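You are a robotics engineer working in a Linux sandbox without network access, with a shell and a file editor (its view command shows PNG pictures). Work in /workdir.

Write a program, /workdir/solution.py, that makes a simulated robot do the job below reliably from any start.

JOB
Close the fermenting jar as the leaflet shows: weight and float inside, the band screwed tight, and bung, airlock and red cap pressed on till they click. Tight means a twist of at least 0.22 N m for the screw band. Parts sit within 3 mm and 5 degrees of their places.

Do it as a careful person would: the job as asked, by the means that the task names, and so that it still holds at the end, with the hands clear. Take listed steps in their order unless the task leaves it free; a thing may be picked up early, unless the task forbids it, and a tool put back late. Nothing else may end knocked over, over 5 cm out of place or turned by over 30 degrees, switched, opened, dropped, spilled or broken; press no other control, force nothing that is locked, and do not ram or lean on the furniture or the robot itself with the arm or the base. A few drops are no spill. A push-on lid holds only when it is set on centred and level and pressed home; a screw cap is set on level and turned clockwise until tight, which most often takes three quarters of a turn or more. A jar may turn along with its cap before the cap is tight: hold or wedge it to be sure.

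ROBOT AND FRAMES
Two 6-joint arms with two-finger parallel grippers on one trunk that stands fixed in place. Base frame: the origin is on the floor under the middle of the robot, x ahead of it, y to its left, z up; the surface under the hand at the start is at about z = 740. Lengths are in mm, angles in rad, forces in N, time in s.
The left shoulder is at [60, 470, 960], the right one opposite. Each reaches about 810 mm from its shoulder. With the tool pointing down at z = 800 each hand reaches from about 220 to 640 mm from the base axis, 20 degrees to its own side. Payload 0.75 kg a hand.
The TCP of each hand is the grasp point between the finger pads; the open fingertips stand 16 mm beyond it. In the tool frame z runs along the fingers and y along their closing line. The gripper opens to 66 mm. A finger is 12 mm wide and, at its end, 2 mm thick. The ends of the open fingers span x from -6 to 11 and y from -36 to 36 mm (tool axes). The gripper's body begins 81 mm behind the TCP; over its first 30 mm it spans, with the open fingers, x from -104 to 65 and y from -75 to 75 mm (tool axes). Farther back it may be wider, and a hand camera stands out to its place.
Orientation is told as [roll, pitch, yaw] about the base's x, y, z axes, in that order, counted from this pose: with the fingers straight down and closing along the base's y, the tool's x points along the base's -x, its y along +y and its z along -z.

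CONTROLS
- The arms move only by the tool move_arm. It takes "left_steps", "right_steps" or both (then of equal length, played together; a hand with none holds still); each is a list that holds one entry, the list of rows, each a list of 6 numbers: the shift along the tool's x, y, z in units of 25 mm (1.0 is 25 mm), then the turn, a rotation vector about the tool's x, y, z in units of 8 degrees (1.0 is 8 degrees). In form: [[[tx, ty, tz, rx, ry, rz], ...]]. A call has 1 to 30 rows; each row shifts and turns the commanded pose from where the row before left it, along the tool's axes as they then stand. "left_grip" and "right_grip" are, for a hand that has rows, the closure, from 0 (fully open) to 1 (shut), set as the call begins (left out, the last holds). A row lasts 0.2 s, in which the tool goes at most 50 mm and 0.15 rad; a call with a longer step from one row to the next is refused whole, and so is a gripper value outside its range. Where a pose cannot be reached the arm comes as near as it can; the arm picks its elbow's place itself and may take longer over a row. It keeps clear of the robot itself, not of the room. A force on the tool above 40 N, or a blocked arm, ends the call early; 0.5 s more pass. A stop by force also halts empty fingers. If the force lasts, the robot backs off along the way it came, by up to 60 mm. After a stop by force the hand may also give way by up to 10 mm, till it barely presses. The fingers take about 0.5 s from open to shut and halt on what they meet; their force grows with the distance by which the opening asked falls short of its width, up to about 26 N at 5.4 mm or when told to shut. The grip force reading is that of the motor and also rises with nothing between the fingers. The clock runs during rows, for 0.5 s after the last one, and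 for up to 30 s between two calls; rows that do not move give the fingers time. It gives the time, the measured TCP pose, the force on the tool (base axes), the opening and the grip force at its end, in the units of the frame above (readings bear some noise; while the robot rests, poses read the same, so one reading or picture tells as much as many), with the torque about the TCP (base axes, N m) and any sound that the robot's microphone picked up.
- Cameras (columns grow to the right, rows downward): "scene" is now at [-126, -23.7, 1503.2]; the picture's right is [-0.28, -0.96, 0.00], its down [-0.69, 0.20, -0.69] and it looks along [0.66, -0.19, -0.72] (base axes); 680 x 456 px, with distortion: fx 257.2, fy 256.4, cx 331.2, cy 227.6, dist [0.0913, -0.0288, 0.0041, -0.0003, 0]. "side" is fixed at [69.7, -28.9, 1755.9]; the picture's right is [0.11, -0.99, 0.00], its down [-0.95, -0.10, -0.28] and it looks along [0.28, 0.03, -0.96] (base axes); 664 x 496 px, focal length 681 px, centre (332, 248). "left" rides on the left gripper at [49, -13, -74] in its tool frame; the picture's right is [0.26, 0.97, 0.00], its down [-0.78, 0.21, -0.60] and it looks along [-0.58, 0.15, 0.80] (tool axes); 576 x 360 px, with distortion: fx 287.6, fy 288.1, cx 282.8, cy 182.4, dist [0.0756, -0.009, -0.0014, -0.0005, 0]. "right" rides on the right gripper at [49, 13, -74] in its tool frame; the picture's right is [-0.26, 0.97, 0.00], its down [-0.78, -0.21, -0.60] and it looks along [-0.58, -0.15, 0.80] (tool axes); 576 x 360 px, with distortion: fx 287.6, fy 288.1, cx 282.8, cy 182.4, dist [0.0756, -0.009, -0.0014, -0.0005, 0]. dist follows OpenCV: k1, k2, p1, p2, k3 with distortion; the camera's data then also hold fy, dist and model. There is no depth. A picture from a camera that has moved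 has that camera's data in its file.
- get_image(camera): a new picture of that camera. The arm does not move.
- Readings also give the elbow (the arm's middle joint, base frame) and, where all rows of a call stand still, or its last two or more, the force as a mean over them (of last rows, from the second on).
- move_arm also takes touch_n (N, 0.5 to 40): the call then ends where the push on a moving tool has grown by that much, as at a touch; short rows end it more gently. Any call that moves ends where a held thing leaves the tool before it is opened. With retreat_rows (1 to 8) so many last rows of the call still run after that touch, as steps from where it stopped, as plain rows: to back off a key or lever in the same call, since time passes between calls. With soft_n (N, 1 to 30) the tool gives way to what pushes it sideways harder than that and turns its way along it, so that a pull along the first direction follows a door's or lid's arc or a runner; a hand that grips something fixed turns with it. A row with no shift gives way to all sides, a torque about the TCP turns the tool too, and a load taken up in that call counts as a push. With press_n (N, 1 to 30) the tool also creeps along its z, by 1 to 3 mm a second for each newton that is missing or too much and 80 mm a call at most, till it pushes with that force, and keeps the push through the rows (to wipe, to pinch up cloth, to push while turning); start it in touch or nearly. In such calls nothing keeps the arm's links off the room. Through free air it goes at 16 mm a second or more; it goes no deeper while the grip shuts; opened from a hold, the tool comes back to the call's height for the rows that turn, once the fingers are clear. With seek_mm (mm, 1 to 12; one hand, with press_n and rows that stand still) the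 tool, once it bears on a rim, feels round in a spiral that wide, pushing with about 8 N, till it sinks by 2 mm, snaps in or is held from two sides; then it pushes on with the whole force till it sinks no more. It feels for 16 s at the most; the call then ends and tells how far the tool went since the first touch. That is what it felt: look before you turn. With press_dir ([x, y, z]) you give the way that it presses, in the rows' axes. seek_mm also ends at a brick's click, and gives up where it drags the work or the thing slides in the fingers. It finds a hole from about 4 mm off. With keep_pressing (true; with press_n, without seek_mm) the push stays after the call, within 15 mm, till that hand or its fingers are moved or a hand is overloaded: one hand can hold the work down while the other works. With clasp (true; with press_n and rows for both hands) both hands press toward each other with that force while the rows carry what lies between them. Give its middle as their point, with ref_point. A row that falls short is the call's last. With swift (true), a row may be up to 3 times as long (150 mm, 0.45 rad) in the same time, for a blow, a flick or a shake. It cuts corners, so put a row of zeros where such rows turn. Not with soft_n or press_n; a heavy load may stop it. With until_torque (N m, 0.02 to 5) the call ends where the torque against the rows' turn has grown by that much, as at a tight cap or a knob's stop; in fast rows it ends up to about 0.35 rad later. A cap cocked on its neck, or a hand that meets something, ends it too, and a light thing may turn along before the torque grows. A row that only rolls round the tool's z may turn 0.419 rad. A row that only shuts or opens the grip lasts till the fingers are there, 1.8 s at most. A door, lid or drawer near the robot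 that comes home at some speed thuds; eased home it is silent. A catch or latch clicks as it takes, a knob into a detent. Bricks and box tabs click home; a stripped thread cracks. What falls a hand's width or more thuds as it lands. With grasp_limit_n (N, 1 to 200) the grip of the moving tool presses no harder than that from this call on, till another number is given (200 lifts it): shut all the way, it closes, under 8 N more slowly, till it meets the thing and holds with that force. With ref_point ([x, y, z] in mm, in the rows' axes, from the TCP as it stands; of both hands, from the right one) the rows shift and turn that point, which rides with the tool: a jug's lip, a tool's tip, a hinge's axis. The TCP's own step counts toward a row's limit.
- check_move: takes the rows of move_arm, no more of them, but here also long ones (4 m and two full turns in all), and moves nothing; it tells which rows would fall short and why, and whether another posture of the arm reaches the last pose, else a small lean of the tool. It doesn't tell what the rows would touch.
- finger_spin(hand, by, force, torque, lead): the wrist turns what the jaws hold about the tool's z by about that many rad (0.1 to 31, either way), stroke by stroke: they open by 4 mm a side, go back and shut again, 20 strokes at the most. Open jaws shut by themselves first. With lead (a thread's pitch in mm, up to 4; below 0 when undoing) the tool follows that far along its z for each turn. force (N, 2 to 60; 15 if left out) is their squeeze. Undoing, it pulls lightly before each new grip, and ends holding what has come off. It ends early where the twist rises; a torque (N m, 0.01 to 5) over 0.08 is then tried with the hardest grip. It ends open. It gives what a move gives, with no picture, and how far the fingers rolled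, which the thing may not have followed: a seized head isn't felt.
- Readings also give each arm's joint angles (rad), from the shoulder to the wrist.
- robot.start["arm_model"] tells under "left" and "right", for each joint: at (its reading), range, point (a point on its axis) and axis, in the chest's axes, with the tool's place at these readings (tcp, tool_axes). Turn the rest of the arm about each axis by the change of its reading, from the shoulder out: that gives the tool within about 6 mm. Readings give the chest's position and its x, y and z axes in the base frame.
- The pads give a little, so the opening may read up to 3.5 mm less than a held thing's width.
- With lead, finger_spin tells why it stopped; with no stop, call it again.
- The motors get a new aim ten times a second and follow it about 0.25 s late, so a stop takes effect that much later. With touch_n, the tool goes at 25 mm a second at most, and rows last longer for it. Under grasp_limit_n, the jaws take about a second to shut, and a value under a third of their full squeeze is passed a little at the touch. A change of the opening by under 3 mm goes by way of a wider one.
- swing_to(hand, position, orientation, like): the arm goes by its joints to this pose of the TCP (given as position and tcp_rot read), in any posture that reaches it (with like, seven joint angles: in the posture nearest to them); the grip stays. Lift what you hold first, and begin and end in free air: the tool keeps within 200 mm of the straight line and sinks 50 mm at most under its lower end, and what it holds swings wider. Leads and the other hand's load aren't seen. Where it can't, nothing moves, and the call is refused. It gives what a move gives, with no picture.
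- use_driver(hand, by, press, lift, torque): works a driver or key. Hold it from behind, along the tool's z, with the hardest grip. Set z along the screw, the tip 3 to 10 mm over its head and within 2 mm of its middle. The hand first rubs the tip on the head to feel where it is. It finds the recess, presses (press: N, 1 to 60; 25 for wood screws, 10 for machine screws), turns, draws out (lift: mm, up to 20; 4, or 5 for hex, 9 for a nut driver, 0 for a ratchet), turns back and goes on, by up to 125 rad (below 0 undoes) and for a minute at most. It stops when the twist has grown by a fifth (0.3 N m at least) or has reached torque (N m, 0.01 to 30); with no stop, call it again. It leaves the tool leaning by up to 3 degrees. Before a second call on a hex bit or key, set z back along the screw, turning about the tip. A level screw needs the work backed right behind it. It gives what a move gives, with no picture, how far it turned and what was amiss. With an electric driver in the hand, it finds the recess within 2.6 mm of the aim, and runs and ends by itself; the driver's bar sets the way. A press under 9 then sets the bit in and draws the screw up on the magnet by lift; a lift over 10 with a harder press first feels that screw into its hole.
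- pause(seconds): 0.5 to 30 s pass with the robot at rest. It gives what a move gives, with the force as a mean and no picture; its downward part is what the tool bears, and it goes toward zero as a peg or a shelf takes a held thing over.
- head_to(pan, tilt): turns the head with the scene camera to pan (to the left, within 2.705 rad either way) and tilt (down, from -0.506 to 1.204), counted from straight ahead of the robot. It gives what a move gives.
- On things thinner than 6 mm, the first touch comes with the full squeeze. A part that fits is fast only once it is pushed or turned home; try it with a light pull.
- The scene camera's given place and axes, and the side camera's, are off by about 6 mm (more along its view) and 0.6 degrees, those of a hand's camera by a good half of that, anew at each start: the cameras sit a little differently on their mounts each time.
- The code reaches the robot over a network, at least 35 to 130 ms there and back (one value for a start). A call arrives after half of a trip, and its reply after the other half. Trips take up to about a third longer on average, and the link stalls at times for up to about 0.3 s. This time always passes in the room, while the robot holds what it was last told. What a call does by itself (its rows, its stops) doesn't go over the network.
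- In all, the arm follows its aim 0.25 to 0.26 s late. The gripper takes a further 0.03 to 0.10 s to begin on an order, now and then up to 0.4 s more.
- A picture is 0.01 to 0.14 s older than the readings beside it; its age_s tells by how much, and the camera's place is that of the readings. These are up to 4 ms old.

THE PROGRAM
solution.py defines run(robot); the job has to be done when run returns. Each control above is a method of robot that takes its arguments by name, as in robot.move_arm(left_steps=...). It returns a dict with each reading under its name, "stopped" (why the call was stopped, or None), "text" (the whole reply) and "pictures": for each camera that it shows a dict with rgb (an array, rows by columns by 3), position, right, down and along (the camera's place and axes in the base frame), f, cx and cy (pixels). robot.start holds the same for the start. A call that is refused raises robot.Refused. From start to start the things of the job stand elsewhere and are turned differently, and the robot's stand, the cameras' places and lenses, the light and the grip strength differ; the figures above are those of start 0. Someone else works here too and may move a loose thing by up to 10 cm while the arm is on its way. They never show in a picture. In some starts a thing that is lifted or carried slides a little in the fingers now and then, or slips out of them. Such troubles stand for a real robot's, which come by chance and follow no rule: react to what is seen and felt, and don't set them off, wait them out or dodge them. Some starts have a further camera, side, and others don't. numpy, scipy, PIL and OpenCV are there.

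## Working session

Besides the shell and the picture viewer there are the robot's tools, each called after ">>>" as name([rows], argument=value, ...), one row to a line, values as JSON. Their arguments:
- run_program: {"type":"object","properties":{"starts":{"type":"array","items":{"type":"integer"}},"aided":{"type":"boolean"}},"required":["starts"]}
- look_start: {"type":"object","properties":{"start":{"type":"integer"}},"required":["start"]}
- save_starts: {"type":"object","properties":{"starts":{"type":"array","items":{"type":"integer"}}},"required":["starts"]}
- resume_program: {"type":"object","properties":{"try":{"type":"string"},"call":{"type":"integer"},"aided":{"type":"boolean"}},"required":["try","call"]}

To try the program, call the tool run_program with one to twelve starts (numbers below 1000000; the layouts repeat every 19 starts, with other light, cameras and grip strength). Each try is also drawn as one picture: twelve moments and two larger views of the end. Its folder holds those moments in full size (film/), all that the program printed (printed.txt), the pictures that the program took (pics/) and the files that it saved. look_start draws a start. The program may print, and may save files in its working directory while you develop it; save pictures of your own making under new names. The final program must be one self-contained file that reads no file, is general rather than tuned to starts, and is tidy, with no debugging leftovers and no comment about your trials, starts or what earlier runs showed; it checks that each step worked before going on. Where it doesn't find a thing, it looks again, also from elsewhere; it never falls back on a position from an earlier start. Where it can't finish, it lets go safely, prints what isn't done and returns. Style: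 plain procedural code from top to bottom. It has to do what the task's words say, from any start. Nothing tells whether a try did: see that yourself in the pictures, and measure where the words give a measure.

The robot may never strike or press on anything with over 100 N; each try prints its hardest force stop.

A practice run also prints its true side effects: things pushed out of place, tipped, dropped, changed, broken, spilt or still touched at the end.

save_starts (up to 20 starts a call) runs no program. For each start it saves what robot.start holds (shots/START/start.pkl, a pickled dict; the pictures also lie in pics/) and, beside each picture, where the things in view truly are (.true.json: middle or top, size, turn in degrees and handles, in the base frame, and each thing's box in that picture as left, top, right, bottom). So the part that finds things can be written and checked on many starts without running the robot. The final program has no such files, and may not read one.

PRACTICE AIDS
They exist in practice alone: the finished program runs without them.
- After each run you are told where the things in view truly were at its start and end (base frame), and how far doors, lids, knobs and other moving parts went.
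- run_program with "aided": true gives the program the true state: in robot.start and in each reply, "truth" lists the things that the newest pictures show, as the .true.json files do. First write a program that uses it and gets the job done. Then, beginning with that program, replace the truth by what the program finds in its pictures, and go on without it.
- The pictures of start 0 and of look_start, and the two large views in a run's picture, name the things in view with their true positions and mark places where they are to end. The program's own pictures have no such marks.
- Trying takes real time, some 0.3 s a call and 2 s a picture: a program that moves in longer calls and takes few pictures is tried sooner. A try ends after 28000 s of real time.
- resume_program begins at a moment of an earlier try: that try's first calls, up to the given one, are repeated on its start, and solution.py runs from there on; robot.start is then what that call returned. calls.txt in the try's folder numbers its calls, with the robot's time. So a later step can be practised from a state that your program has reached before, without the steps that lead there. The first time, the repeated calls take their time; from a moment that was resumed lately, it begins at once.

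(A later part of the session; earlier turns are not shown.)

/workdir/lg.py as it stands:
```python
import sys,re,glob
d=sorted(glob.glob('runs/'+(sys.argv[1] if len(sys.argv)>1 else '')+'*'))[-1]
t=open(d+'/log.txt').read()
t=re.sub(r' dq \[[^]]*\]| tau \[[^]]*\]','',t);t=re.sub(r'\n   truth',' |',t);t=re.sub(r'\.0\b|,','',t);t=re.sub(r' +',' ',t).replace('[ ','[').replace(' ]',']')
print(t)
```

```bash
cd /workdir && python3 lg.py | cut -c1-200 | head -70
```

```text
ascended tip [-0.2 -0.1 3.] lag [2.3 3.3 -7.6] F [1.2 -1.5 -6.6] w 59.2 0 | jar [324 109 807] 146 0 [740 875] | float [285 -85 779] -90 0 [758 799]
descended tip [-0.7 0.7 -0.5] lag [1. 3.7 6.2] F [-0.3 1.9 5.7] w 39.8 0 | float [285 -85 779] -90 0 [758 799]
descended tip [0.4 -0. 0.4] lag [1.2 4.6 6.1] F [1.5 2.6 4.5] w 39.8 0.1 | float [285 -85 779] -90 0 [758 799]
grip tip [0. 0.2 33.] lag [0.8 4.8 5.7] F [0.2 0.9 5.1] w 23.2 26.4 | float [285 -85 779] -90 0 [758 800] | float [281 -89 812] -90 1 [791 833]
lift tip [282.8 -88.8 824.1] lag [-2.2 -3.5 -6.7] F [0 -1.1 -8.4] w 23.2 26.6 | airlock [324 108 925] -127 0 [887 963]
descended tip [0.5 0. -0.3] lag [-1.6 1.3 -1.9] F [2.6 9.9 2.9] w 23 25.9 | float [324 107 997] -84 1 [976 1017]
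descended tip [0.2 -0.3 0.1] lag [-1.3 1.2 1.1] F [2.3 6.9 3.4] w 23 26.1 | float [324 108 992] -84 1 [971 1012]
descended tip [-0.1 -0.5 -2.5] lag [-1.4 0.8 0.] F [3.2 7.4 3.5] w 23 25.7 | float [324 107 985] -84 1 [965 1006]
descended tip [0. -1. 0.5] lag [-1.4 0.8 0.] F [3.2 7.4 3.5] w 23 25.7
low [324.6 108.2 996.5] None 23 ([324 107] [965 1006] 1) ([324 108] [887 963] 0) 0 | float [324 107 985] -84 1 [965 1006]
descended tip [0.7 -0.7 -0.1] lag [0.6 -0.1 3.4] F [2.3 4.1 3.7] w 23 25.9
low [325.3 108.5 989.9] None 23 ([324 108] [958 999] 1) ([324 108] [887 963] 0) 0 | float [324 108 978] -84 1 [958 999]
descended tip [-0.2 -0.1 -0.1] lag [0.2 -0.1 5.] F [1.1 2.9 4.3] w 23 26.3
low [324.4 109.1 983.9] None 23 ([324 108] [952 993] 0) ([324 108] [887 963] 0) 0 | float [324 108 973] -84 0 [952 993]
descended tip [-0. 0.4 -0.2] lag [-0.1 0.9 4.9] F [1.2 3.1 4.5] w 23 25.6
low [324.6 109.6 977.8] None 23 ([324 109] [946 987] 0) ([324 108] [887 963] 0) 0 | float [324 109 967] -84 0 [946 987]
descended tip [-0.3 0.1 0.1] lag [-1. 1.1 6.2] F [0.7 2.4 3.8] w 23 26.2
low [324.3 109.3 972.1] None 23 ([324 108] [940 982] 0) ([324 108] [887 963] 0) 0 | float [324 108 961] -84 0 [940 982]
open [324.8 108.7 971.9] [-1.81 -5.03 -1.77] 32 ([323 108] [916 957] 0) ([324 108] [887 963] 0) 0
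done [323.7 109. 976.5] None 32 ([323 108] [916 957] 0) ([324 108] [887 963] 0) 0 | cap [290 -198 764] -90 0 [758 770]
descended tip [-0.2 -0.5 -0.7] lag [1.7 3.7 5.1] F [0.6 1 5.3] w 54 0 | cap [290 -198 764] -90 0 [758 770]
descended tip [-0.8 -2.2 -0.2] lag [-0.7 -0.8 2.5] F [-2.1 -4.4 6.1] w 54 0 | cap [290 -198 764] -90 0 [758 770]
grip tip [-0.2 -1.7 5.] lag [-0.2 -0.3 2.6] F [-1.4 -4.1 5.4] w 36.4 26.2 | cap [291 -198 765] -90 0 [759 771] | cap [290 -197 802] -89 0 [796 808]
lift tip [288.2 -198.6 800.2] lag [-1.9 -0.5 -2.8] F [-0.1 1.6 -7.9] w 36.4 26 | airlock [324 108 925] -127 0 [887 963]
descended tip [-0.6 -0.4 -2.2] lag [-0.3 0.6 1.1] F [3 5.7 3.9] w 36.2 25.6 | cap [324 109 981] -73 2 [975 988]
descended tip [-0.3 0.1 -1.9] lag [-0.4 1.3 0.] F [3.6 7.4 4.1] w 36.2 25.6 | cap [323 108 977] -73 2 [970 983]
descended tip [-0.3 0.1 0.5] lag [-1.7 1.8 2.5] F [2 4.6 3.9] w 36.2 26 | cap [324 108 975] -73 2 [968 982]
descended tip [0.3 -0.6 -1.1] lag [-1.2 1.1 1.9] F [2.4 4.6 3.8] w 36.2 25.9
low [324.2 106.2 966.9] None 36.2 ([324 107] [964 977] 2) ([324 108] [887 963] 0) 0 | cap [324 107 971] -73 2 [964 977]
descended tip [0.6 0.2 0.5] lag [0.3 0.5 5.9] F [0.6 -0.7 3.5] w 36.2 25.3
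low [324.5 107. 966.5] None 36.2 ([325 108] [963 977] 2) ([324 108] [887 963] 0) 0 | cap [325 108 970] -73 2 [963 977]
descended tip [0.3 0.3 0.5] lag [0.4 0.7 5.9] F [2.3 3.2 4.7] w 36.2 26.1
low [324.2 107.1 964.5] None 36.2 ([324 108] [962 975] 2) ([324 108] [887 963] 0) 0 | cap [324 108 968] -73 2 [962 975]
descended tip [0.1 -0. 0.3] lag [0.4 0.7 5.7] F [0.8 2.4 3.7] w 36.2 26.1
low [324. 106.8 962.3] None 36.2 ([324 108] [959 972] 2) ([324 108] [887 963] 0) 0 | cap [324 108 966] -74 2 [959 972]
descended tip [-0.2 -0.1 -0.3] lag [0.1 0.5 5.8] F [0.8 3.8 4] w 36.2 26.4
low [323.7 106.7 959.7] None 36.2 ([324 108] [957 970] 2) ([324 108] [887 963] 0) 0 | cap [324 108 963] -74 2 [957 970]
open [323.3 106.8 959.4] [-1.42 -2.53 -1.32] 50.2 ([324 109] [956 968] 0) ([324 108] [887 963] 0) 0
done [322.8 106.8 966.4] None 50.2 ([324 109] [956 968] 0) ([324 108] [887 963] 0) 0 | cap [324 109 962] -74 0 [956 968]
 >>> pop ['heard: pop']
descended tip [-2.6 -5.8 -4.7] lag [-0.3 1.3 -9.7] F [6.6 14.6 0.8] w 5.6 0.1 heard: pop
press [322.9 107.1 969.6] [3.39 8.74 -0.07] 5.6 ([330 123] [952 974] 11) ([327 116] [886 969] 11) 0
press [322.8 107.1 969.8] [2.55 6.13 -0.66] 5.6 ([330 123] [952 974] 11) ([327 116] [886 969] 11) 0
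press [323. 106.9 969.8] [3.27 8.32 0.8] 5.6 ([330 122] [953 974] 11) ([327 116] [886 968] 11) 0
press [323. 107.2 970.] [4.1 10.26 2.12] 5.6 ([330 122] [953 974] 11) ([327 116] [886 968] 11) 0
press [323.5 106.5 969.8] [0.08 -0.62 -1.53] 5.6 ([330 122] [953 973] 10) ([327 116] [886 968] 10) 0
press [323.1 106.4 969.8] [0.21 0.3 -0.78] 5.6 ([330 122] [953 973] 10) ([327 115] [886 968] 10) 0
press [323.2 106.4 969.8] [-1.53 -3.07 -1.81] 5.6 ([330 122] [953 973] 10) ([327 115] [886 968] 10) 0
press [323.2 106.4 969.9] [-0.84 -1.35 -0.2] 5.6 ([330 122] [953 973] 10) ([327 115] [886 968] 10) 0
press [323.3 106.6 969.6] [3.08 7.16 3.05] 5.6 ([330 122] [954 973] 8) ([327 116] [886 968] 11) 0
press [322.7 105.8 969.] [-2.44 -4.72 -1.3] 5.6 ([330 122] [956 972] 6) ([327 116] [886 968] 11) 0
press [322.6 105.9 968.9] [-2.12 -3.63 1.03] 5.6 ([330 122] [956 972] 6) ([327 116] [886 968] 11) 0
press [322.7 105.9 968.9] [-2.14 -3.45 0.86] 5.6 ([330 122] [956 972] 5) ([327 116] [886 968] 11) 0
press [322.8 106. 968.8] [-1.17 -1.52 2.71] 5.6 ([331 122] [956 972] 5) ([327 116] [886 968] 11) 0
press [323. 106.5 968.2] [1.44 4.01 3.78] 5.6 ([331 124] [956 972] 6) ([328 117] [886 969] 12) 0
press [322.4 105.4 966.5] [-5.32 -11.47 -0.98] 5.6 ([331 124] [955 972] 7) ([328 117] [886 969] 12) 0
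press [322.4 105.4 964.6] [-5.85 -13.44 -1.98] 5.6 ([331 125] [952 974] 12) ([328 117] [886 969] 12) 0
press [322.5 105.6 964.3] [-4.65 -10.35 -0.91] 5.6 ([331 125] [951 974] 12) ([328 117] [886 969] 12) 0
press [322.5 105.5 964.] [-4.03 -7.62 0.94] 5.6 ([331 125] [953 973] 10) ([328 118] [885 969] 13) 0
 >>> thud thud thud ['heard: thud thud thud']
press [322.9 106.1 963.5] [-2.45 -4.86 2.11] 5.6 ([376 332] [743 761] 173) ([295 254] [734 816] 54) 0
press [322.2 105.5 959.2] [-3.1 -7.45 0.19] 5.6 ([377 336] [740 752] 180) ([272 282] [732 782] 82) 0
done [322.9 105.6 966.2] None 5.6 ([377 336] [740 752] 180) ([272 282] [732 782] 82) 0 | float [526 81 752] 178 90 [737 767]
```

```bash
cd /workdir; ls; wc -l dev/*.py
```

```text
callno.py
dev
lg.py
mont.py
pics
runs
rv.py
shots
solution.py
start0
tools_list.py
v
   45 dev/base.py
   45 dev/ctl.py
   25 dev/e1.py
   41 dev/e10.py
   17 dev/e11.py
   39 dev/e12.py
   27 dev/e2.py
   15 dev/e3.py
   16 dev/e4.py
   17 dev/e5.py
   27 dev/e6.py
   35 dev/e7.py
   18 dev/e8.py
   14 dev/e9.py
   34 dev/errfit.py
   30 dev/fing.py
    9 dev/kfit.py
   32 dev/kin.py
   14 dev/mont.py
   51 dev/pnp.py
    7 dev/rec.py
   81 dev/vis.py
  639 total
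```

```bash
cd /workdir; cat dev/base.py dev/kin.py dev/rec.py dev/ctl.py dev/e12.py
```

```text
import numpy as np, cv2, pickle, time
from scipy.spatial.transform import Rotation as Rot
np.set_printoptions(precision=2,suppress=True,linewidth=200)
DOWN=np.diag([-1.,1.,-1.])
S={}
def rpy(r,p,y): return Rot.from_euler('xyz',[r,p,y]).as_matrix()@DOWN
def pose(h,r=None):
    r=r or S['last']
    return np.array(r[h+'_position'],float), rpy(*r[h+'_tcp_rot'])
def init(robot):
    S['robot']=robot; S['last']=robot.start
    S['cmd']={h:pose(h) for h in('left','right')}
    S['truth']={}
    for h in S['cmd']: S['cmd'][h][0][2]-=robot.start[h+'_wrist_force'][2]*1.3
    note(robot.start)
def note(r):
    if 'left_position' in r: S['last']=r
    if 'heard' in r.get('text',''): log('   >>>',r.get('heard'),[l for l in r['text'].split('\n') if 'heard' in l])
    for t in r.get('truth',[]) or []:
        S['truth'][t['name']]=t
    return r
def rows_to(p0,R0,p1,R1,mm=30,rad=0.12,n=None):
    rv=Rot.from_matrix(R0.T@R1).as_rotvec()
    n=n or max(1,int(np.ceil(max(np.linalg.norm(p1-p0)/mm,np.linalg.norm(rv)/rad))))
    rows=[];R=R0
    for i in range(n):
        rows.append([*(R.T@(p1-p0)/n/25),*(np.degrees(rv/n)/8)])
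        R=R@Rot.from_rotvec(rv/n).as_matrix()
    return [[float(x) for x in r] for r in rows]
def go(h,p=None,R=None,grip=None,mm=30,rad=0.12,still=0,**kw):
    p0,R0=S['cmd'][h]
    p=p0 if p is None else np.array(p,float); R=R0 if R is None else R
    rows=rows_to(p0,R0,p,R,mm,rad)+[[0.]*6]*still
    while rows:
        a={h+'_steps':[rows[:30]]}; rows=rows[30:]
        if grip is not None: a[h+'_grip']=grip
        r=note(S['robot'].move_arm(**a,**kw))
        if r['stopped']: log('STOPPED',r['stopped']); break
    S['cmd'][h]=(p,R)
    return r
def show(h,tag=''):
    r=S['last'];p,R=pose(h);pc,Rc=S['cmd'][h]
    log(tag,'t',r['clock'],h,'p',p,'err',p-pc,'rot err deg',np.degrees(Rot.from_matrix(R@Rc.T).as_rotvec()),'F',r[h+'_wrist_force'],'T',r[h+'_wrist_torque'],'w',r[h+'_grip_width'],r[h+'_finger_force'],'q',r[h+'_joint angles'])
def log(*a):
    with open('log.txt','a') as f: print(*a,file=f)
SIDE={'left':-1.,'right':1.}
L1,L2,L3,KINK=305.9,300.,199.8,0.196
def rot(ax,a):
    c,s=np.cos(a),np.sin(a)
    return np.array({'x':[[1,0,0],[0,c,-s],[0,s,c]],'y':[[c,0,s],[0,1,0],[-s,0,c]],'z':[[c,-s,0],[s,c,0],[0,0,1]]}[ax])
FL=np.array([[0,0,1.],[0,1,0],[-1,0,0]])
def shoulder(h): return np.array([60.,-470*SIDE[h],960.])
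def fk(h,q,full=False):
    s=SIDE[h];p=shoulder(h);P=[p,p]
    R=rot('z',s*q[0]);A=[s*R[:,2],R[:,1]]
    R=R@rot('y',q[1]);p=p+R@[L1*np.sin(KINK),0,L1*np.cos(KINK)];P+=[p,p]
    R=R@rot('y',q[2]-np.pi/2);A+=[R[:,1],s*R[:,0]]
    p=p+R[:,0]*L2;P+=[p,p]
    R=R@rot('x',s*q[3]);A.append(R[:,1])
    R=R@rot('y',q[4]);A.append(s*R[:,0])
    R=R@rot('x',s*q[5]);p=p+R[:,0]*L3
    if full:
        A=np.array(A);P=np.array(P)
        return p,R@FL,np.vstack([np.cross(A,p-P).T,A.T]),A,P
    return p,R@FL
def ik(h,p,R):
    s=SIDE[h];w=p-R[:,2]*L3-shoulder(h)
    a=np.arctan2(w[1],w[0]);r=np.hypot(w[0],w[1]);d=np.linalg.norm(w)
    b=np.arccos(np.clip((d*d-L1*L1-L2*L2)/(2*L1*L2),-1,1))
    q1=np.arctan2(r,w[2])-np.arctan2(L2*np.sin(b),L1+L2*np.cos(b))-KINK;q2=b+KINK
    M=(rot('z',a)@rot('y',q1+q2-np.pi/2)).T@R@FL.T
    k=1. if M[2,0]<=0 else -1.
    return np.array([s*a,q1,q2,s*np.arctan2(k*M[1,0],-k*M[2,0]),k*np.arccos(np.clip(M[0,0],-1,1)),s*np.arctan2(k*M[0,1],k*M[0,2])])
def lean(az,tilt,roll=0.):
    return rot('z',az)@rot('y',-tilt)@DOWN@rot('z',roll)
def azim(h,p):
    d=np.array(p)[:2]-shoulder(h)[:2];return np.arctan2(d[1],d[0])
REC=[]
def snap(cam,tag=''):
    r=S['robot'].get_image(camera=cam);note(r)
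    REC.append(dict(cam=cam,tag=tag,pic=r['pictures'][cam],last={k:v for k,v in S['last'].items() if k not in('pictures','text')},cmd=dict(S['cmd']),truth=dict(S['truth'])))
    return r['pictures'][cam]
def dump(): pickle.dump(REC,open('rec.pkl','wb'))
def park(h): go(h,[330,-430*SIDE[h],1050],lean(0.15*SIDE[h],0))
DQ={'left':np.radians([.75,.03,.13,-1.75,-.73,-1.8]),'right':np.radians([-1.03,.17,-.17,2.42,.55,-2.1])}
TOOL={'left':np.array([-2.,0,-1.3]),'right':np.array([-1.5,0,-1.5])}
TIP=np.array([4.6,0,16.])
def joints(h): return np.delete(S['last'][h+'_joint angles'],2)
def corr(h,q):
    p0,R0=fk(h,q);p1,R1=fk(h,q+DQ[h]);return R0.T@(p1+R1@(TOOL[h]+TIP)-p0),R0.T@R1
def tip(h):
    p,R=pose(h);d,M=corr(h,joints(h));return p+R@d,R@M
def toread(h,p,R):
    p=np.array(p,float);d,M=corr(h,ik(h,p-R@TIP,R));R=R@M.T;return p-R@d,R
def goto(h,p,R=None,**kw):
    R=S['R',h] if R is None else R;S['R',h]=R
    return go(h,*toread(h,p,R),**kw)
def descend(h,p,step=8,tol=0.7,n=25):
    p=np.array(p,float)
    for i in range(n):
        e=p-tip(h)[0]
        if e[2]>-tol: break
        e[2]=max(e[2],-step);go(h,S['cmd'][h][0]+e*[.7,.7,1],mm=4)
        if S['last'][h+'_wrist_force'][2]>9: log('contact');break
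    rep(h,'descended',p)
def rep(h,t,p=None):
    r=S['last'];q=ik(h,*pose(h));T=fk(h,q,True)[2].T@np.r_[np.array(r[h+'_wrist_force'])/1000,r[h+'_wrist_torque']]
    ex=[l for l in r['text'].split('\n') if not l.startswith(('left','right','chest','head','clock'))]
    log(t,'tip',(tip(h)[0]-(0 if p is None else np.array(p))).round(1),'lag',(pose(h)[0]-S['cmd'][h][0]).round(1),'dq',((q-ik(h,*S['cmd'][h]))*1000).round(0),'tau',T.round(1),'F',r[h+'_wrist_force'],'w',r[h+'_grip_width'],r[h+'_finger_force'],*ex)
def tr(*names):
    for n in names:
        t=[v for k,v in S['truth'].items() if k.endswith(n)][0];log('   truth',n,t['centre'],t['yaw'],t['tilt'],t['foot_top_z'])
    return np.array([*t['centre'][:2],t['foot_top_z'][0]])
KP=np.array([60,265,250,90,270,10.])
def push(h,F,**kw):
    q=ik(h,*S['cmd'][h]);J=fk(h,q,True)[2];d=J@(J[:3].T@np.array([0,0,-F])/1000/KP);p,R=S['cmd'][h]
    return go(h,p+d[:3],Rot.from_rotvec(d[3:]).as_matrix()@R,mm=2,**kw)
def ascend(h,dz,step=5):
    p=tip(h)[0]+[0,0,dz]
    for i in range(30):
        e=p-tip(h)[0]
        if e[2]<1: break
        go(h,S['cmd'][h][0]+[e[0]*.7,e[1]*.7,step],mm=3)
    rep(h,'ascended',p)
def upright():
    t=S['truth']['fermenting jar'];assert t['tilt']<8
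def nod(h,dz,**kw):
    p,R=S['cmd'][h];d=p-shoulder(h);ax=np.cross(d,[0,0,1.]);M=Rot.from_rotvec(ax*dz/(ax@ax)).as_matrix()
    return go(h,shoulder(h)+M@d,M@R,**kw)
def pick(h,n,zt,w,tilt,top):
    for k in range(3):
        snap('scene');p=tr(n);R=lean(azim(h,p),tilt)
        goto(h,[*p[:2],max(tip(h)[0][2],900)],R,grip=1-w/66);goto(h,p+[0,0,top+25]);descend(h,p+[0,0,top+8]);snap(h,n+' pre');snap('scene')
        if np.linalg.norm(tr(n)-p)<2: break
        goto(h,[*p[:2],900])
    descend(h,p+[0,0,zt],step=5);snap(h,n+' at');tr(n)
    go(h,grip=1.,still=4);rep(h,'grip',p);snap(h,n+' grip');tr(n)
    goto(h,p+[0,0,zt+40],mm=10);snap(h,n+' lift');tr(n);rep(h,'lift')
    assert S['last'][h+'_grip_width']>3
def observe(o,z):
    j=tr('jar');a=azim(o,j);goto(o,j+[-130*np.cos(a),-130*np.sin(a),tip(o)[0][2]-740+15],lean(a,0.5));goto(o,j+[-130*np.cos(a),-130*np.sin(a),z])
def st(h,o,t,n):
    snap(o,t);T=S['truth'];r=S['last']
    log(t,tip(h)[0].round(1),r.get(h+'_mean force'),r[h+'_grip_width'],*[(T[n]['centre'][:2],T[n]['foot_top_z'],T[n]['tilt']) for n in('airlock '+n,'airlock')],T['fermenting jar']['tilt']);upright()
def place(h,o,n,ref,zt,depth,tilt,w):
    snap(o);j=tr(ref);j[2]=0;p=tip(h)[0];entry=963;z=entry+zt+30
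    goto(h,[*p[:2],z]);goto(h,j+[0,0,z],lean(azim(h,j),tilt));aim=j.copy()
    for g in (12,7,3):
        descend(h,aim+[0,0,entry+zt+g],step=4);snap(o,n+' obs');snap(h,n+' own');b=tr(n);aim[:2]=(tip(h)[0]+j-b)[:2]
        assert np.linalg.norm((j-b)[:2])<10
    for d in np.arange(0,depth+1,2 if n=='cap' else 6):
        descend(h,aim+[0,0,entry+zt-d],step=2);st(h,o,'low',n)
        if S['last'][h+'_wrist_force'][2]>5.5 or tr(n)[2]<(958 if n=='cap' else 0): break
    go(h,grip=1-w/66,still=3);st(h,o,'open',n);nod(h,25,mm=10);st(h,o,'done',n)
def run(robot):
  try:
    init(robot);go('left',S['cmd']['left'][0]-tip('left')[1][:,1]*9,grip=0.1,still=2);ascend('left',25);snap('scene');observe('left',200)
    h='right';o='left';t=0.65
    pick(h,'float',33,40,t,41);place(h,'left','float','airlock',33,28,t,32)
    pick(h,'cap',5,54,t,12);place(h,'left','cap','airlock',5,10,t,50)
    p=tr('cap');go(h,grip=0.93,still=4);u=unit(p-shoulder(h))*[1,1,0];descend(h,p+u*4+[0,0,18],step=2)
    for i in range(20):
        r=nod(h,-1,mm=1,still=2);st(h,o,'press','cap')
        if r[h+'_wrist_force'][2]>9: break
    nod(h,25,mm=25);st(h,o,'done','cap');snap(h,'done');tr('float')
  finally:
    dump()
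def unit(v): return v/np.linalg.norm(v)
```

```bash
cd /workdir; cat dev/vis.py dev/pnp.py dev/errfit.py dev/fing.py; cat rv.py lg.py callno.py mont.py; ls runs
```

```text
from scipy.optimize import least_squares
UP=np.array([0,0,1.])
def unit(v): return v/np.maximum(np.linalg.norm(v,axis=-1,keepdims=True),1e-9)
def turn(v): return Rot.from_rotvec(v).as_matrix()
def mkview(pic):
    R=np.array([pic['right'],pic['down'],pic['along']]).T
    u,_,v=np.linalg.svd(R)
    return dict(c=np.array(pic['position'],float),R=u@v,f=np.array([pic['f'],pic.get('fy',pic['f'])]),mid=np.array([pic['cx'],pic['cy']]),dist=np.array(pic.get('dist',np.zeros(5))),rgb=pic['rgb'],img=cv2.GaussianBlur(pic['rgb'].astype(np.float32),(0,0),0.7))
def pixel(v,C):
    k1,k2,p1,p2,k3=v['dist']
    z=np.maximum(C[...,2],1e-3);x=np.clip(C[...,0]/z,-1.7,1.7);y=np.clip(C[...,1]/z,-1.2,1.2);r=x*x+y*y
    g=1+r*(k1+r*(k2+r*k3))
    return np.stack([x*g+2*p1*x*y+p2*(r+2*x*x),y*g+p1*(r+2*y*y)+2*p2*x*y],-1)*v['f']+v['mid']
def project(v,X): return pixel(v,(X-v['c'])@v['R'])
def ray(v,uv):
    K=np.array([[v['f'][0],0,v['mid'][0]],[0,v['f'][1],v['mid'][1]],[0,0,1]])
    uv=np.asarray(uv,float)
    n=cv2.undistortPointsIter(uv.reshape(-1,1,2),K,v['dist'],None,None,(3,30,1e-8)).reshape(uv.shape)
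    return unit(np.concatenate([n,np.ones_like(n[...,:1])],-1)@v['R'].T)
def onplane(v,uv,z):
    d=ray(v,uv);return v['c']+d*((z-v['c'][2])/d[...,2:])
def sample(img,uv):
    s=uv.shape[:-1];m=uv.reshape(s[0],-1,2).astype(np.float32)
    return cv2.remap(img,m[...,0],m[...,1],cv2.INTER_LINEAR,borderMode=cv2.BORDER_REPLICATE).reshape(s+img.shape[2:])
SHAPE={
'weight':[(0,0),(23.3,0),(23.3,10),(7,10),(7,26),(0,26)],
'lid':[(8.3,0),(24.5,0),(24.5,4),(28.5,4),(28.5,7),(12.5,7),(12.5,18),(8.3,18)],
'band':[(29.5,0),(31.8,0),(31.8,18),(23,18),(23,16),(29.5,16)],
'float':[(0,0),(12,0),(12,41),(0,41)],
'cap':[(0,0),(19,0),(19,12),(0,12)],
'bung':[(4.5,0),(8,0),(8,12),(12,12),(12,24),(4.5,24)],
}
def inside(prof,r,z):
    ins=np.zeros(r.shape,bool)
    for (r0,z0),(r1,z1) in zip(prof,prof[1:]+prof[:1]):
        if z0!=z1: ins^=((z0>z)!=(z1>z))&(r<r0+(z-z0)*(r1-r0)/(z1-z0))
    return ins
def hidden(prof,base,axis,X,c):
    t=np.arange(1.5,120,1.0)
    P=X[:,None]+unit(c-X)[:,None]*t[:,None]-base
    z=P@axis;r=np.sqrt(np.maximum((P*P).sum(-1)-z*z,0))
    return inside(prof,r+0.1,z).any(1)
def outline(prof,base,axis,c,step=2.0):
    H=(c-base)@axis;u=c-base-H*axis;D=np.linalg.norm(u);u=u/D;w=np.cross(axis,u)
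    X=[];T=[];I=[]
    for i,((r0,z0),(r1,z1)) in enumerate(zip(prof,prof[1:]+prof[:1])):
        if r0>0:
            a=np.linspace(0,2*np.pi,int(np.clip(2*np.pi*round(r0)/step,12,90)),endpoint=False)[:,None]
            X.append(base+z0*axis+r0*(np.cos(a)*u+np.sin(a)*w));T.append(np.cos(a)*w-np.sin(a)*u);I+=[i]*len(a)
        if z1-z0>3 and r0>0:
            k=(r0+(r1-r0)/(z1-z0)*(H-z0))/D
            if abs(k)<0.95:
                t=np.linspace(0,1,int((z1-z0)/step)+2)[1:-1,None]
                for s in(1,-1):
                    e=k*u+s*np.sqrt(1-k*k)*w;d=(r1-r0)*e+(z1-z0)*axis
                    X.append(base+z0*axis+r0*e+t*d);T.append(unit(d)+0*t);I+=list(i+t[:,0])
    X=np.vstack(X);T=np.vstack(T);ok=~hidden(prof,base,axis,X,c)
    return X[ok],T[ok],np.array(I)[ok]
def normals(v,X,T):
    uv=project(v,X);t=unit(project(v,X+0.1*T)-uv)
    return uv,np.stack([t[:,1],-t[:,0]],-1)
def inview(v,uv,m=4):
    h,w=v['img'].shape[:2];ok=(uv[...,0]>m)&(uv[...,0]<w-1-m)&(uv[...,1]>m)&(uv[...,1]<h-1-m)
    if 'mask' in v: ok&=sample(v['mask'],uv)<0.5
    return ok
def edges(v,uv,n,reach):
    s=np.arange(-reach-1,reach+1.01,0.5);t=np.stack([-n[:,1],n[:,0]],-1)
    P=sum(sample(v['img'],(uv+k*t)[:,None]+s[:,None]*n[:,None]) for k in(-1.5,0,1.5))/3
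    g=np.linalg.norm(P[:,2:]-P[:,:-2],axis=-1);s=s[1:-1]
    pk=(g[:,1:-1]>=g[:,:-2])&(g[:,1:-1]>g[:,2:])
    sc=pk*np.sqrt(g[:,1:-1])*np.exp(-(s[1:-1]/reach)**2);k=sc.argmax(1)+1;i=np.arange(len(k))
    a,b,c=g[i,k-1],g[i,k],g[i,k+1]
    off=s[k]+0.25*np.clip((a-c)/np.minimum(a-2*b+c,-1e-6),-1,1)
    return uv+off[:,None]*n,np.where(sc.max(1)>0,np.clip((b-2.5)/12,0,1),0)
def overlay(v,X,k=3,box=None,col=(0,255,0),im=None):
    if im is None: im=cv2.resize(v['rgb'][...,::-1],None,fx=k,fy=k,interpolation=cv2.INTER_CUBIC)
    uv=project(v,X)
    for p in uv: cv2.circle(im,tuple(np.round((p+0.5)*k-0.5).astype(int).tolist()),0 if k<3 else 1,col,-1)
    if box:
        m=((uv.min(0)+uv.max(0))/2*k).astype(int);return cv2.getRectSubPix(im,(box,box),(float(m[0]),float(m[1])))
    return im
for f in('base','kin','vis'): exec(open(f'dev/{f}.py').read())
from mont import mont
import sys
POS={'weight':(290,-25,758),'lid':(370,-25,758),'float':(285,-85,758),'band':(365,-110,758),'cap':(290,-198,758)}
def boardedges():
    C=np.array([[250,15,758],[410,15,758],[410,-235,758],[250,-235,758.]]);X=[];T=[]
    for a,b in zip(C,np.roll(C,1,0)):
        t=np.linspace(0.03,0.97,50)[:,None];X.append(a+t*(b-a));T.append(unit(b-a)+0*t)
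    return np.vstack(X),np.vstack(T)
def model(v):
    X,T=boardedges();X=[X];T=[T];L=[('board',i//50) for i in range(200)]
    for n,p in POS.items():
        x,t,i=outline(SHAPE[n],np.array(p,float),UP,v['c'],3);X.append(x);T.append(t);L+=[(n,k) for k in i]
    X=np.vstack(X);T=np.vstack(T);ok=np.ones(len(X),bool)
    for n,p in POS.items(): ok&=~hidden(SHAPE[n],np.array(p,float),UP,X,v['c'])
    ok&=~hidden([(0,0),(37,0),(37,135),(0,135)],v['jar'],UP,X,v['c'])
    return X[ok],T[ok],[l for l,o in zip(L,ok) if o]
def solve(r,mask):
    v=mkview(r['pic']);v['mask']=mask;v['jar']=np.array([*r['truth']['fermenting jar']['centre'][:2],740])
    v['c0'],v['R0']=v['c'],v['R']
    X,T,L=model(v)
    im=cv2.GaussianBlur(v['img'],(0,0),2.5);gx=cv2.Sobel(im,-1,1,0)/8;gy=cv2.Sobel(im,-1,0,1)/8
    G=np.dstack([(gx*gx-gy*gy).sum(-1),2*(gx*gy).sum(-1)])/((gx*gx+gy*gy).sum(-1)+25)[...,None]*(1-mask[...,None])
    G[:3]=0;G[-3:]=0;G[:,:3]=0;G[:,-3:]=0
    uv,n=normals(v,X,T);e=np.stack([n[:,0]**2-n[:,1]**2,2*n[:,0]*n[:,1]],-1)
    a=np.arange(-.14,.141,.01);W=np.array([(x,y,z) for x in a for y in a for z in(-.06,-.03,0,.03,.06)])
    Rs=turn(W);C=((X-v['c'])@v['R'])@Rs
    sc=(sample(G,pixel(v,C))*e).sum((1,2));v['R']=v['R']@Rs[sc.argmax()]
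    for reach in(7,5,4,3,2,2):
        X,T,L=model(v);uv,n=normals(v,X,T);m,w=edges(v,uv,n,reach);w=w*inview(v,uv)
        f=lambda p:((pixel(v,(X-v['c']-p[:3])@v['R']@turn(p[3:]))-m)*n).sum(1)*w
        s=least_squares(f,np.zeros(6),loss='cauchy',f_scale=reach/5,x_scale=[1,1,1,.003,.003,.003])
        v['c']=v['c']+s.x[:3];v['R']=v['R']@turn(s.x[3:])
    v['res']=np.median(abs(s.fun[w>.5]));v['n']=(w>.5).sum();v['X']=X;v['obs']=(X,m,n,w,L)
    return v
def fmask(R,h):
    M=np.percentile([r['pic']['rgb'].max(-1) for r in R if r['cam']==h],80,axis=0)
    return cv2.dilate((M<100).astype(np.float32),np.ones((11,11)))
if __name__=='__main__':
    out={}
    for st in(0,19,38,57):
        R=pickle.load(open(f'runs/003_start{st}/rec.pkl','rb'))
        for h in SIDE:
            mask=fmask(R,h);V=[]
            for r in R:
                if r['cam']==h and r['tag']=='cal':
                    v=solve(r,mask);v['last']=r['last'];v['cmd']=r['cmd'];del v['img'],v['mask'];V.append(v)
            print(st,h,np.array([v['res'] for v in V]))
            out[st,h]=V
    pickle.dump(out,open('v/pnp.pkl','wb'))
    mont([overlay(v,v['X'],2) for v in out[38,'right'][:4]],2,'v/a.png',0.8)
for f in('base','kin','vis'): exec(open(f'dev/{f}.py').read())
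D=pickle.load(open('v/pnp.pkl','rb'))
def grav(h,q):
    p,R,J,A,P=fk(h,q,True)
    M=[((P[1]+P[2])/2,0.8,2),((P[2]+P[4])/2,0.75,3),(P[4]+R[:,2]*80,0.75,6)]
    t=np.zeros(6)
    for c,m,n in M: t[:n]+=(np.cross(c-P[:n],[0,0,-9.81*m])*A[:n]).sum(1)/1000
    return t
def run(use,verbose=False):
  print('=====',use)
  for (st,h),V in D.items():
    Q=[ik(h,*pose(h,v['last'])) for v in V];G=[grav(h,q) for q in Q];E=[ik(h,*v['cmd'][h])-q for v,q in zip(V,Q)]
    mp=np.mean([pose(h,v['last'])[1].T@(v['c0']-pose(h,v['last'])[0]) for v in V],0)
    mR=Rot.from_matrix([pose(h,v['last'])[1].T@v['R0'] for v in V]).mean().as_matrix()
    size=dict(dq=5,mp=3,mr=3,bp=3,br=2,sag=3,lash=6,gain=6,len=2)
    def unpack(x):
        P={k:np.zeros(n) for k,n in size.items()};i=0
        for k in use: P[k]=x[i:i+size[k]];i+=size[k]
        return P
    def f(x):
        P=unpack(x);out=[]
        for v,q,g,e in zip(V,Q,G,E):
            qq=q+np.radians(np.r_[P['dq'],0]+P['lash']*np.tanh(e/0.002)+P['gain']*(q-np.mean(Q,0)));qq[[1,2,4]]+=np.radians(P['sag'])*g[[1,2,4]]
            p,R,J,A,PP=fk(h,qq,True);p=p+P['len'][0]*unit(PP[2]-PP[1])+P['len'][1]*unit(PP[4]-PP[2]);B=turn(np.radians([*P['br'],0]));p=B@(p-shoulder(h))+shoulder(h)+P['bp'];R=B@R
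            c=p+R@(mp+P['mp']);Rc=R@turn(np.radians(P['mr']))@mR
            pt=np.array([330,-110,765.]);d=Rc@v['R'].T@(pt-v['c'])+c-pt
            out.append(np.r_[d,np.degrees(Rot.from_matrix(Rc@v['R'].T).as_rotvec())*3])
        return np.r_[np.ravel(out),x*0.02]
    s=least_squares(f,np.zeros(sum(size[k] for k in use)))
    r=s.fun[:6*len(V)].reshape(-1,6)/[1,1,1,3,3,3]
    print(st,h,'rms',np.sqrt((r**2).mean(0)),*[f'{k}{unpack(s.x)[k]}' for k in use])
    if verbose: print(np.c_[r,Q]);break
if __name__=='__main__':
    run(['mp','mr']);run(['mp','mr','dq']);run(['mp','mr','dq','bp']);run(['mp','mr','dq','sag'])
for f in('base','kin','vis'): exec(open(f'dev/{f}.py').read())
from mont import mont
CAL={(0,'left'):([-3.0,-2.0,3],[.16,.46]),(0,'right'):([-.65,-.5,3.2],[0,-.5]),(38,'left'):([1.7,-.6,-6.2],[-.07,.18]),(38,'right'):([-2.8,-1,3.5],[-.3,-.25])}
V=[]
for st in(0,38):
    for r in pickle.load(open(f'runs/004_start{st}/rec.pkl','rb')):
        h=r['cam'];w=r['last'][h+'_grip_width']
        if r['tag']=='finger' and w>2:
            v=mkview(r['pic']);p,R=pose(h,r['last']);v['c']=R.T@(v['c']-p);v['R']=R.T@v['R'];v['w']=w;v['k']=list(CAL).index((st,h));v['h']=h;V.append(v)
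def lines(g,v):
    X=[];T=[]
    for s in(1,-1):
        o=np.array([0,v['w']/2,0]);m=np.array([1,s,1]);near=s*SIDE[v['h']]>0
        L=[((g[0],g[1],16),(g[2],g[3],-24),0.05,0.9 if v['w']>40 else 0.5)]
        if not near or v['w']>30: L+=[((g[4],g[5],16),(g[6],g[7],-24),0.05,1.2),((g[0],g[5],16),(g[4],g[5],16),0.2,0.8)]
        for a,b,t0,t1 in L:
            a=(o+a)*m;b=(o+b)*m;t=np.linspace(t0,t1,20)[:,None];X.append(a+t*(b-a));T.append(unit(b-a)+0*t)
    return np.vstack(X),np.vstack(T)
def cam(x,v):
    m=x[8+6*v['k']:14+6*v['k']];return dict(v,c=v['c']+m[:3],R=turn(np.radians(m[3:]))@v['R'])
x=np.r_[6,.5,20,8,-3,0,-10,0,np.ravel([[*a,*b,0] for a,b in CAL.values()])];x0=x.copy()
for v in V: v['img']=np.repeat(np.minimum(v['img'].max(-1,keepdims=True),190),3,-1)
for reach in(25,15,10,6,4,3,2):
    O=[]
    for v in V:
        uv,n=normals(cam(x,v),*lines(x,v));m,w=edges(v,uv,n,reach);O.append((m,n,w*inview(v,uv)))
    def f(x): return np.concatenate([((project(cam(x,v),lines(x,v)[0])-m)*n).sum(1)*w for v,(m,n,w) in zip(V,O)]+[((x-x0)[8:].reshape(-1,6)*[1,0,0,0,3,0]).ravel()]*4)
    s=least_squares(f,x,loss='cauchy',f_scale=reach/4);x=s.x
print(x[:8],np.median(abs(s.fun)));print(x[8:].reshape(-1,6));print(x0[8:].reshape(-1,6))
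mont([overlay(cam(x,v),lines(x,v)[0],3)[150:850,300:1500] for v in (V[0],V[2],V[4],V[-1])],2,'v/a.png',0.6)
import sys,pickle,re
from mont import mont
R=[r for r in pickle.load(open(f'runs/{sys.argv[1]}/rec.pkl','rb')) if re.search(sys.argv[2],r['tag']+' '+r['cam'])]
if len(sys.argv)>5: R=eval('R['+sys.argv[5]+']')
mont([r['pic']['rgb'][::-1,::-1,::-1].copy() if r['cam'] in('left','right') else r['pic']['rgb'][...,::-1].copy() for r in R],int(sys.argv[3]),'v/a.png',float(sys.argv[4]),[r['tag']+' '+r['cam'] for r in R]);print(len(R))
import sys,re,glob
d=sorted(glob.glob('runs/'+(sys.argv[1] if len(sys.argv)>1 else '')+'*'))[-1]
t=open(d+'/log.txt').read()
t=re.sub(r' dq \[[^]]*\]| tau \[[^]]*\]','',t);t=re.sub(r'\n   truth',' |',t);t=re.sub(r'\.0\b|,','',t);t=re.sub(r' +',' ',t).replace('[ ','[').replace(' ]',']')
print(t)
import sys,pickle,re,glob
d=glob.glob('runs/'+sys.argv[1]+'*')[0]
R=pickle.load(open(d+'/rec.pkl','rb'));C=[l.split()[0] for l in open(d+'/calls.txt') if 'get_image' in l][-len(R):]
print([(c,r['tag']) for c,r in zip(C,R) if re.search(sys.argv[2],r['tag'])])
import sys,cv2,numpy as np
def mont(files,cols,out,scale=1.0,labels=None):
    ims=[cv2.imread(f) if isinstance(f,str) else f for f in files]
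    ims=[cv2.resize(i,None,fx=scale,fy=scale,interpolation=cv2.INTER_CUBIC if scale>1 else cv2.INTER_AREA) for i in ims]
    h=max(i.shape[0] for i in ims); w=max(i.shape[1] for i in ims)
    rows=(len(ims)+cols-1)//cols
    M=np.zeros((rows*h,cols*w,3),np.uint8)
    for k,i in enumerate(ims):
        r,c=divmod(k,cols); M[r*h:r*h+i.shape[0],c*w:c*w+i.shape[1]]=i
        lab=labels[k] if labels else (files[k].replace('/pics','').replace('.png','')[-34:] if isinstance(files[k],str) else str(k))
        cv2.putText(M,lab,(c*w+4,r*h+14),0,0.45,(0,0,0),3);cv2.putText(M,lab,(c*w+4,r*h+14),0,0.45,(0,255,255),1)
    cv2.imwrite(out,M)
if __name__=='__main__':
    mont(sys.argv[4:],int(sys.argv[2]),sys.argv[1],float(sys.argv[3]))
002_start0
003_start0
003_start19
003_start38
003_start57
004_start0
004_start38
005_start0
006_start0
007_start0
008_start0
009_start0
010_start0
011_start0
012_start0
013_start0
014_start0
015_start0
016_start0
017_start0
018_start0
019_start0
020_start0
021_start0
022_start0
023_start0
024_start0
```

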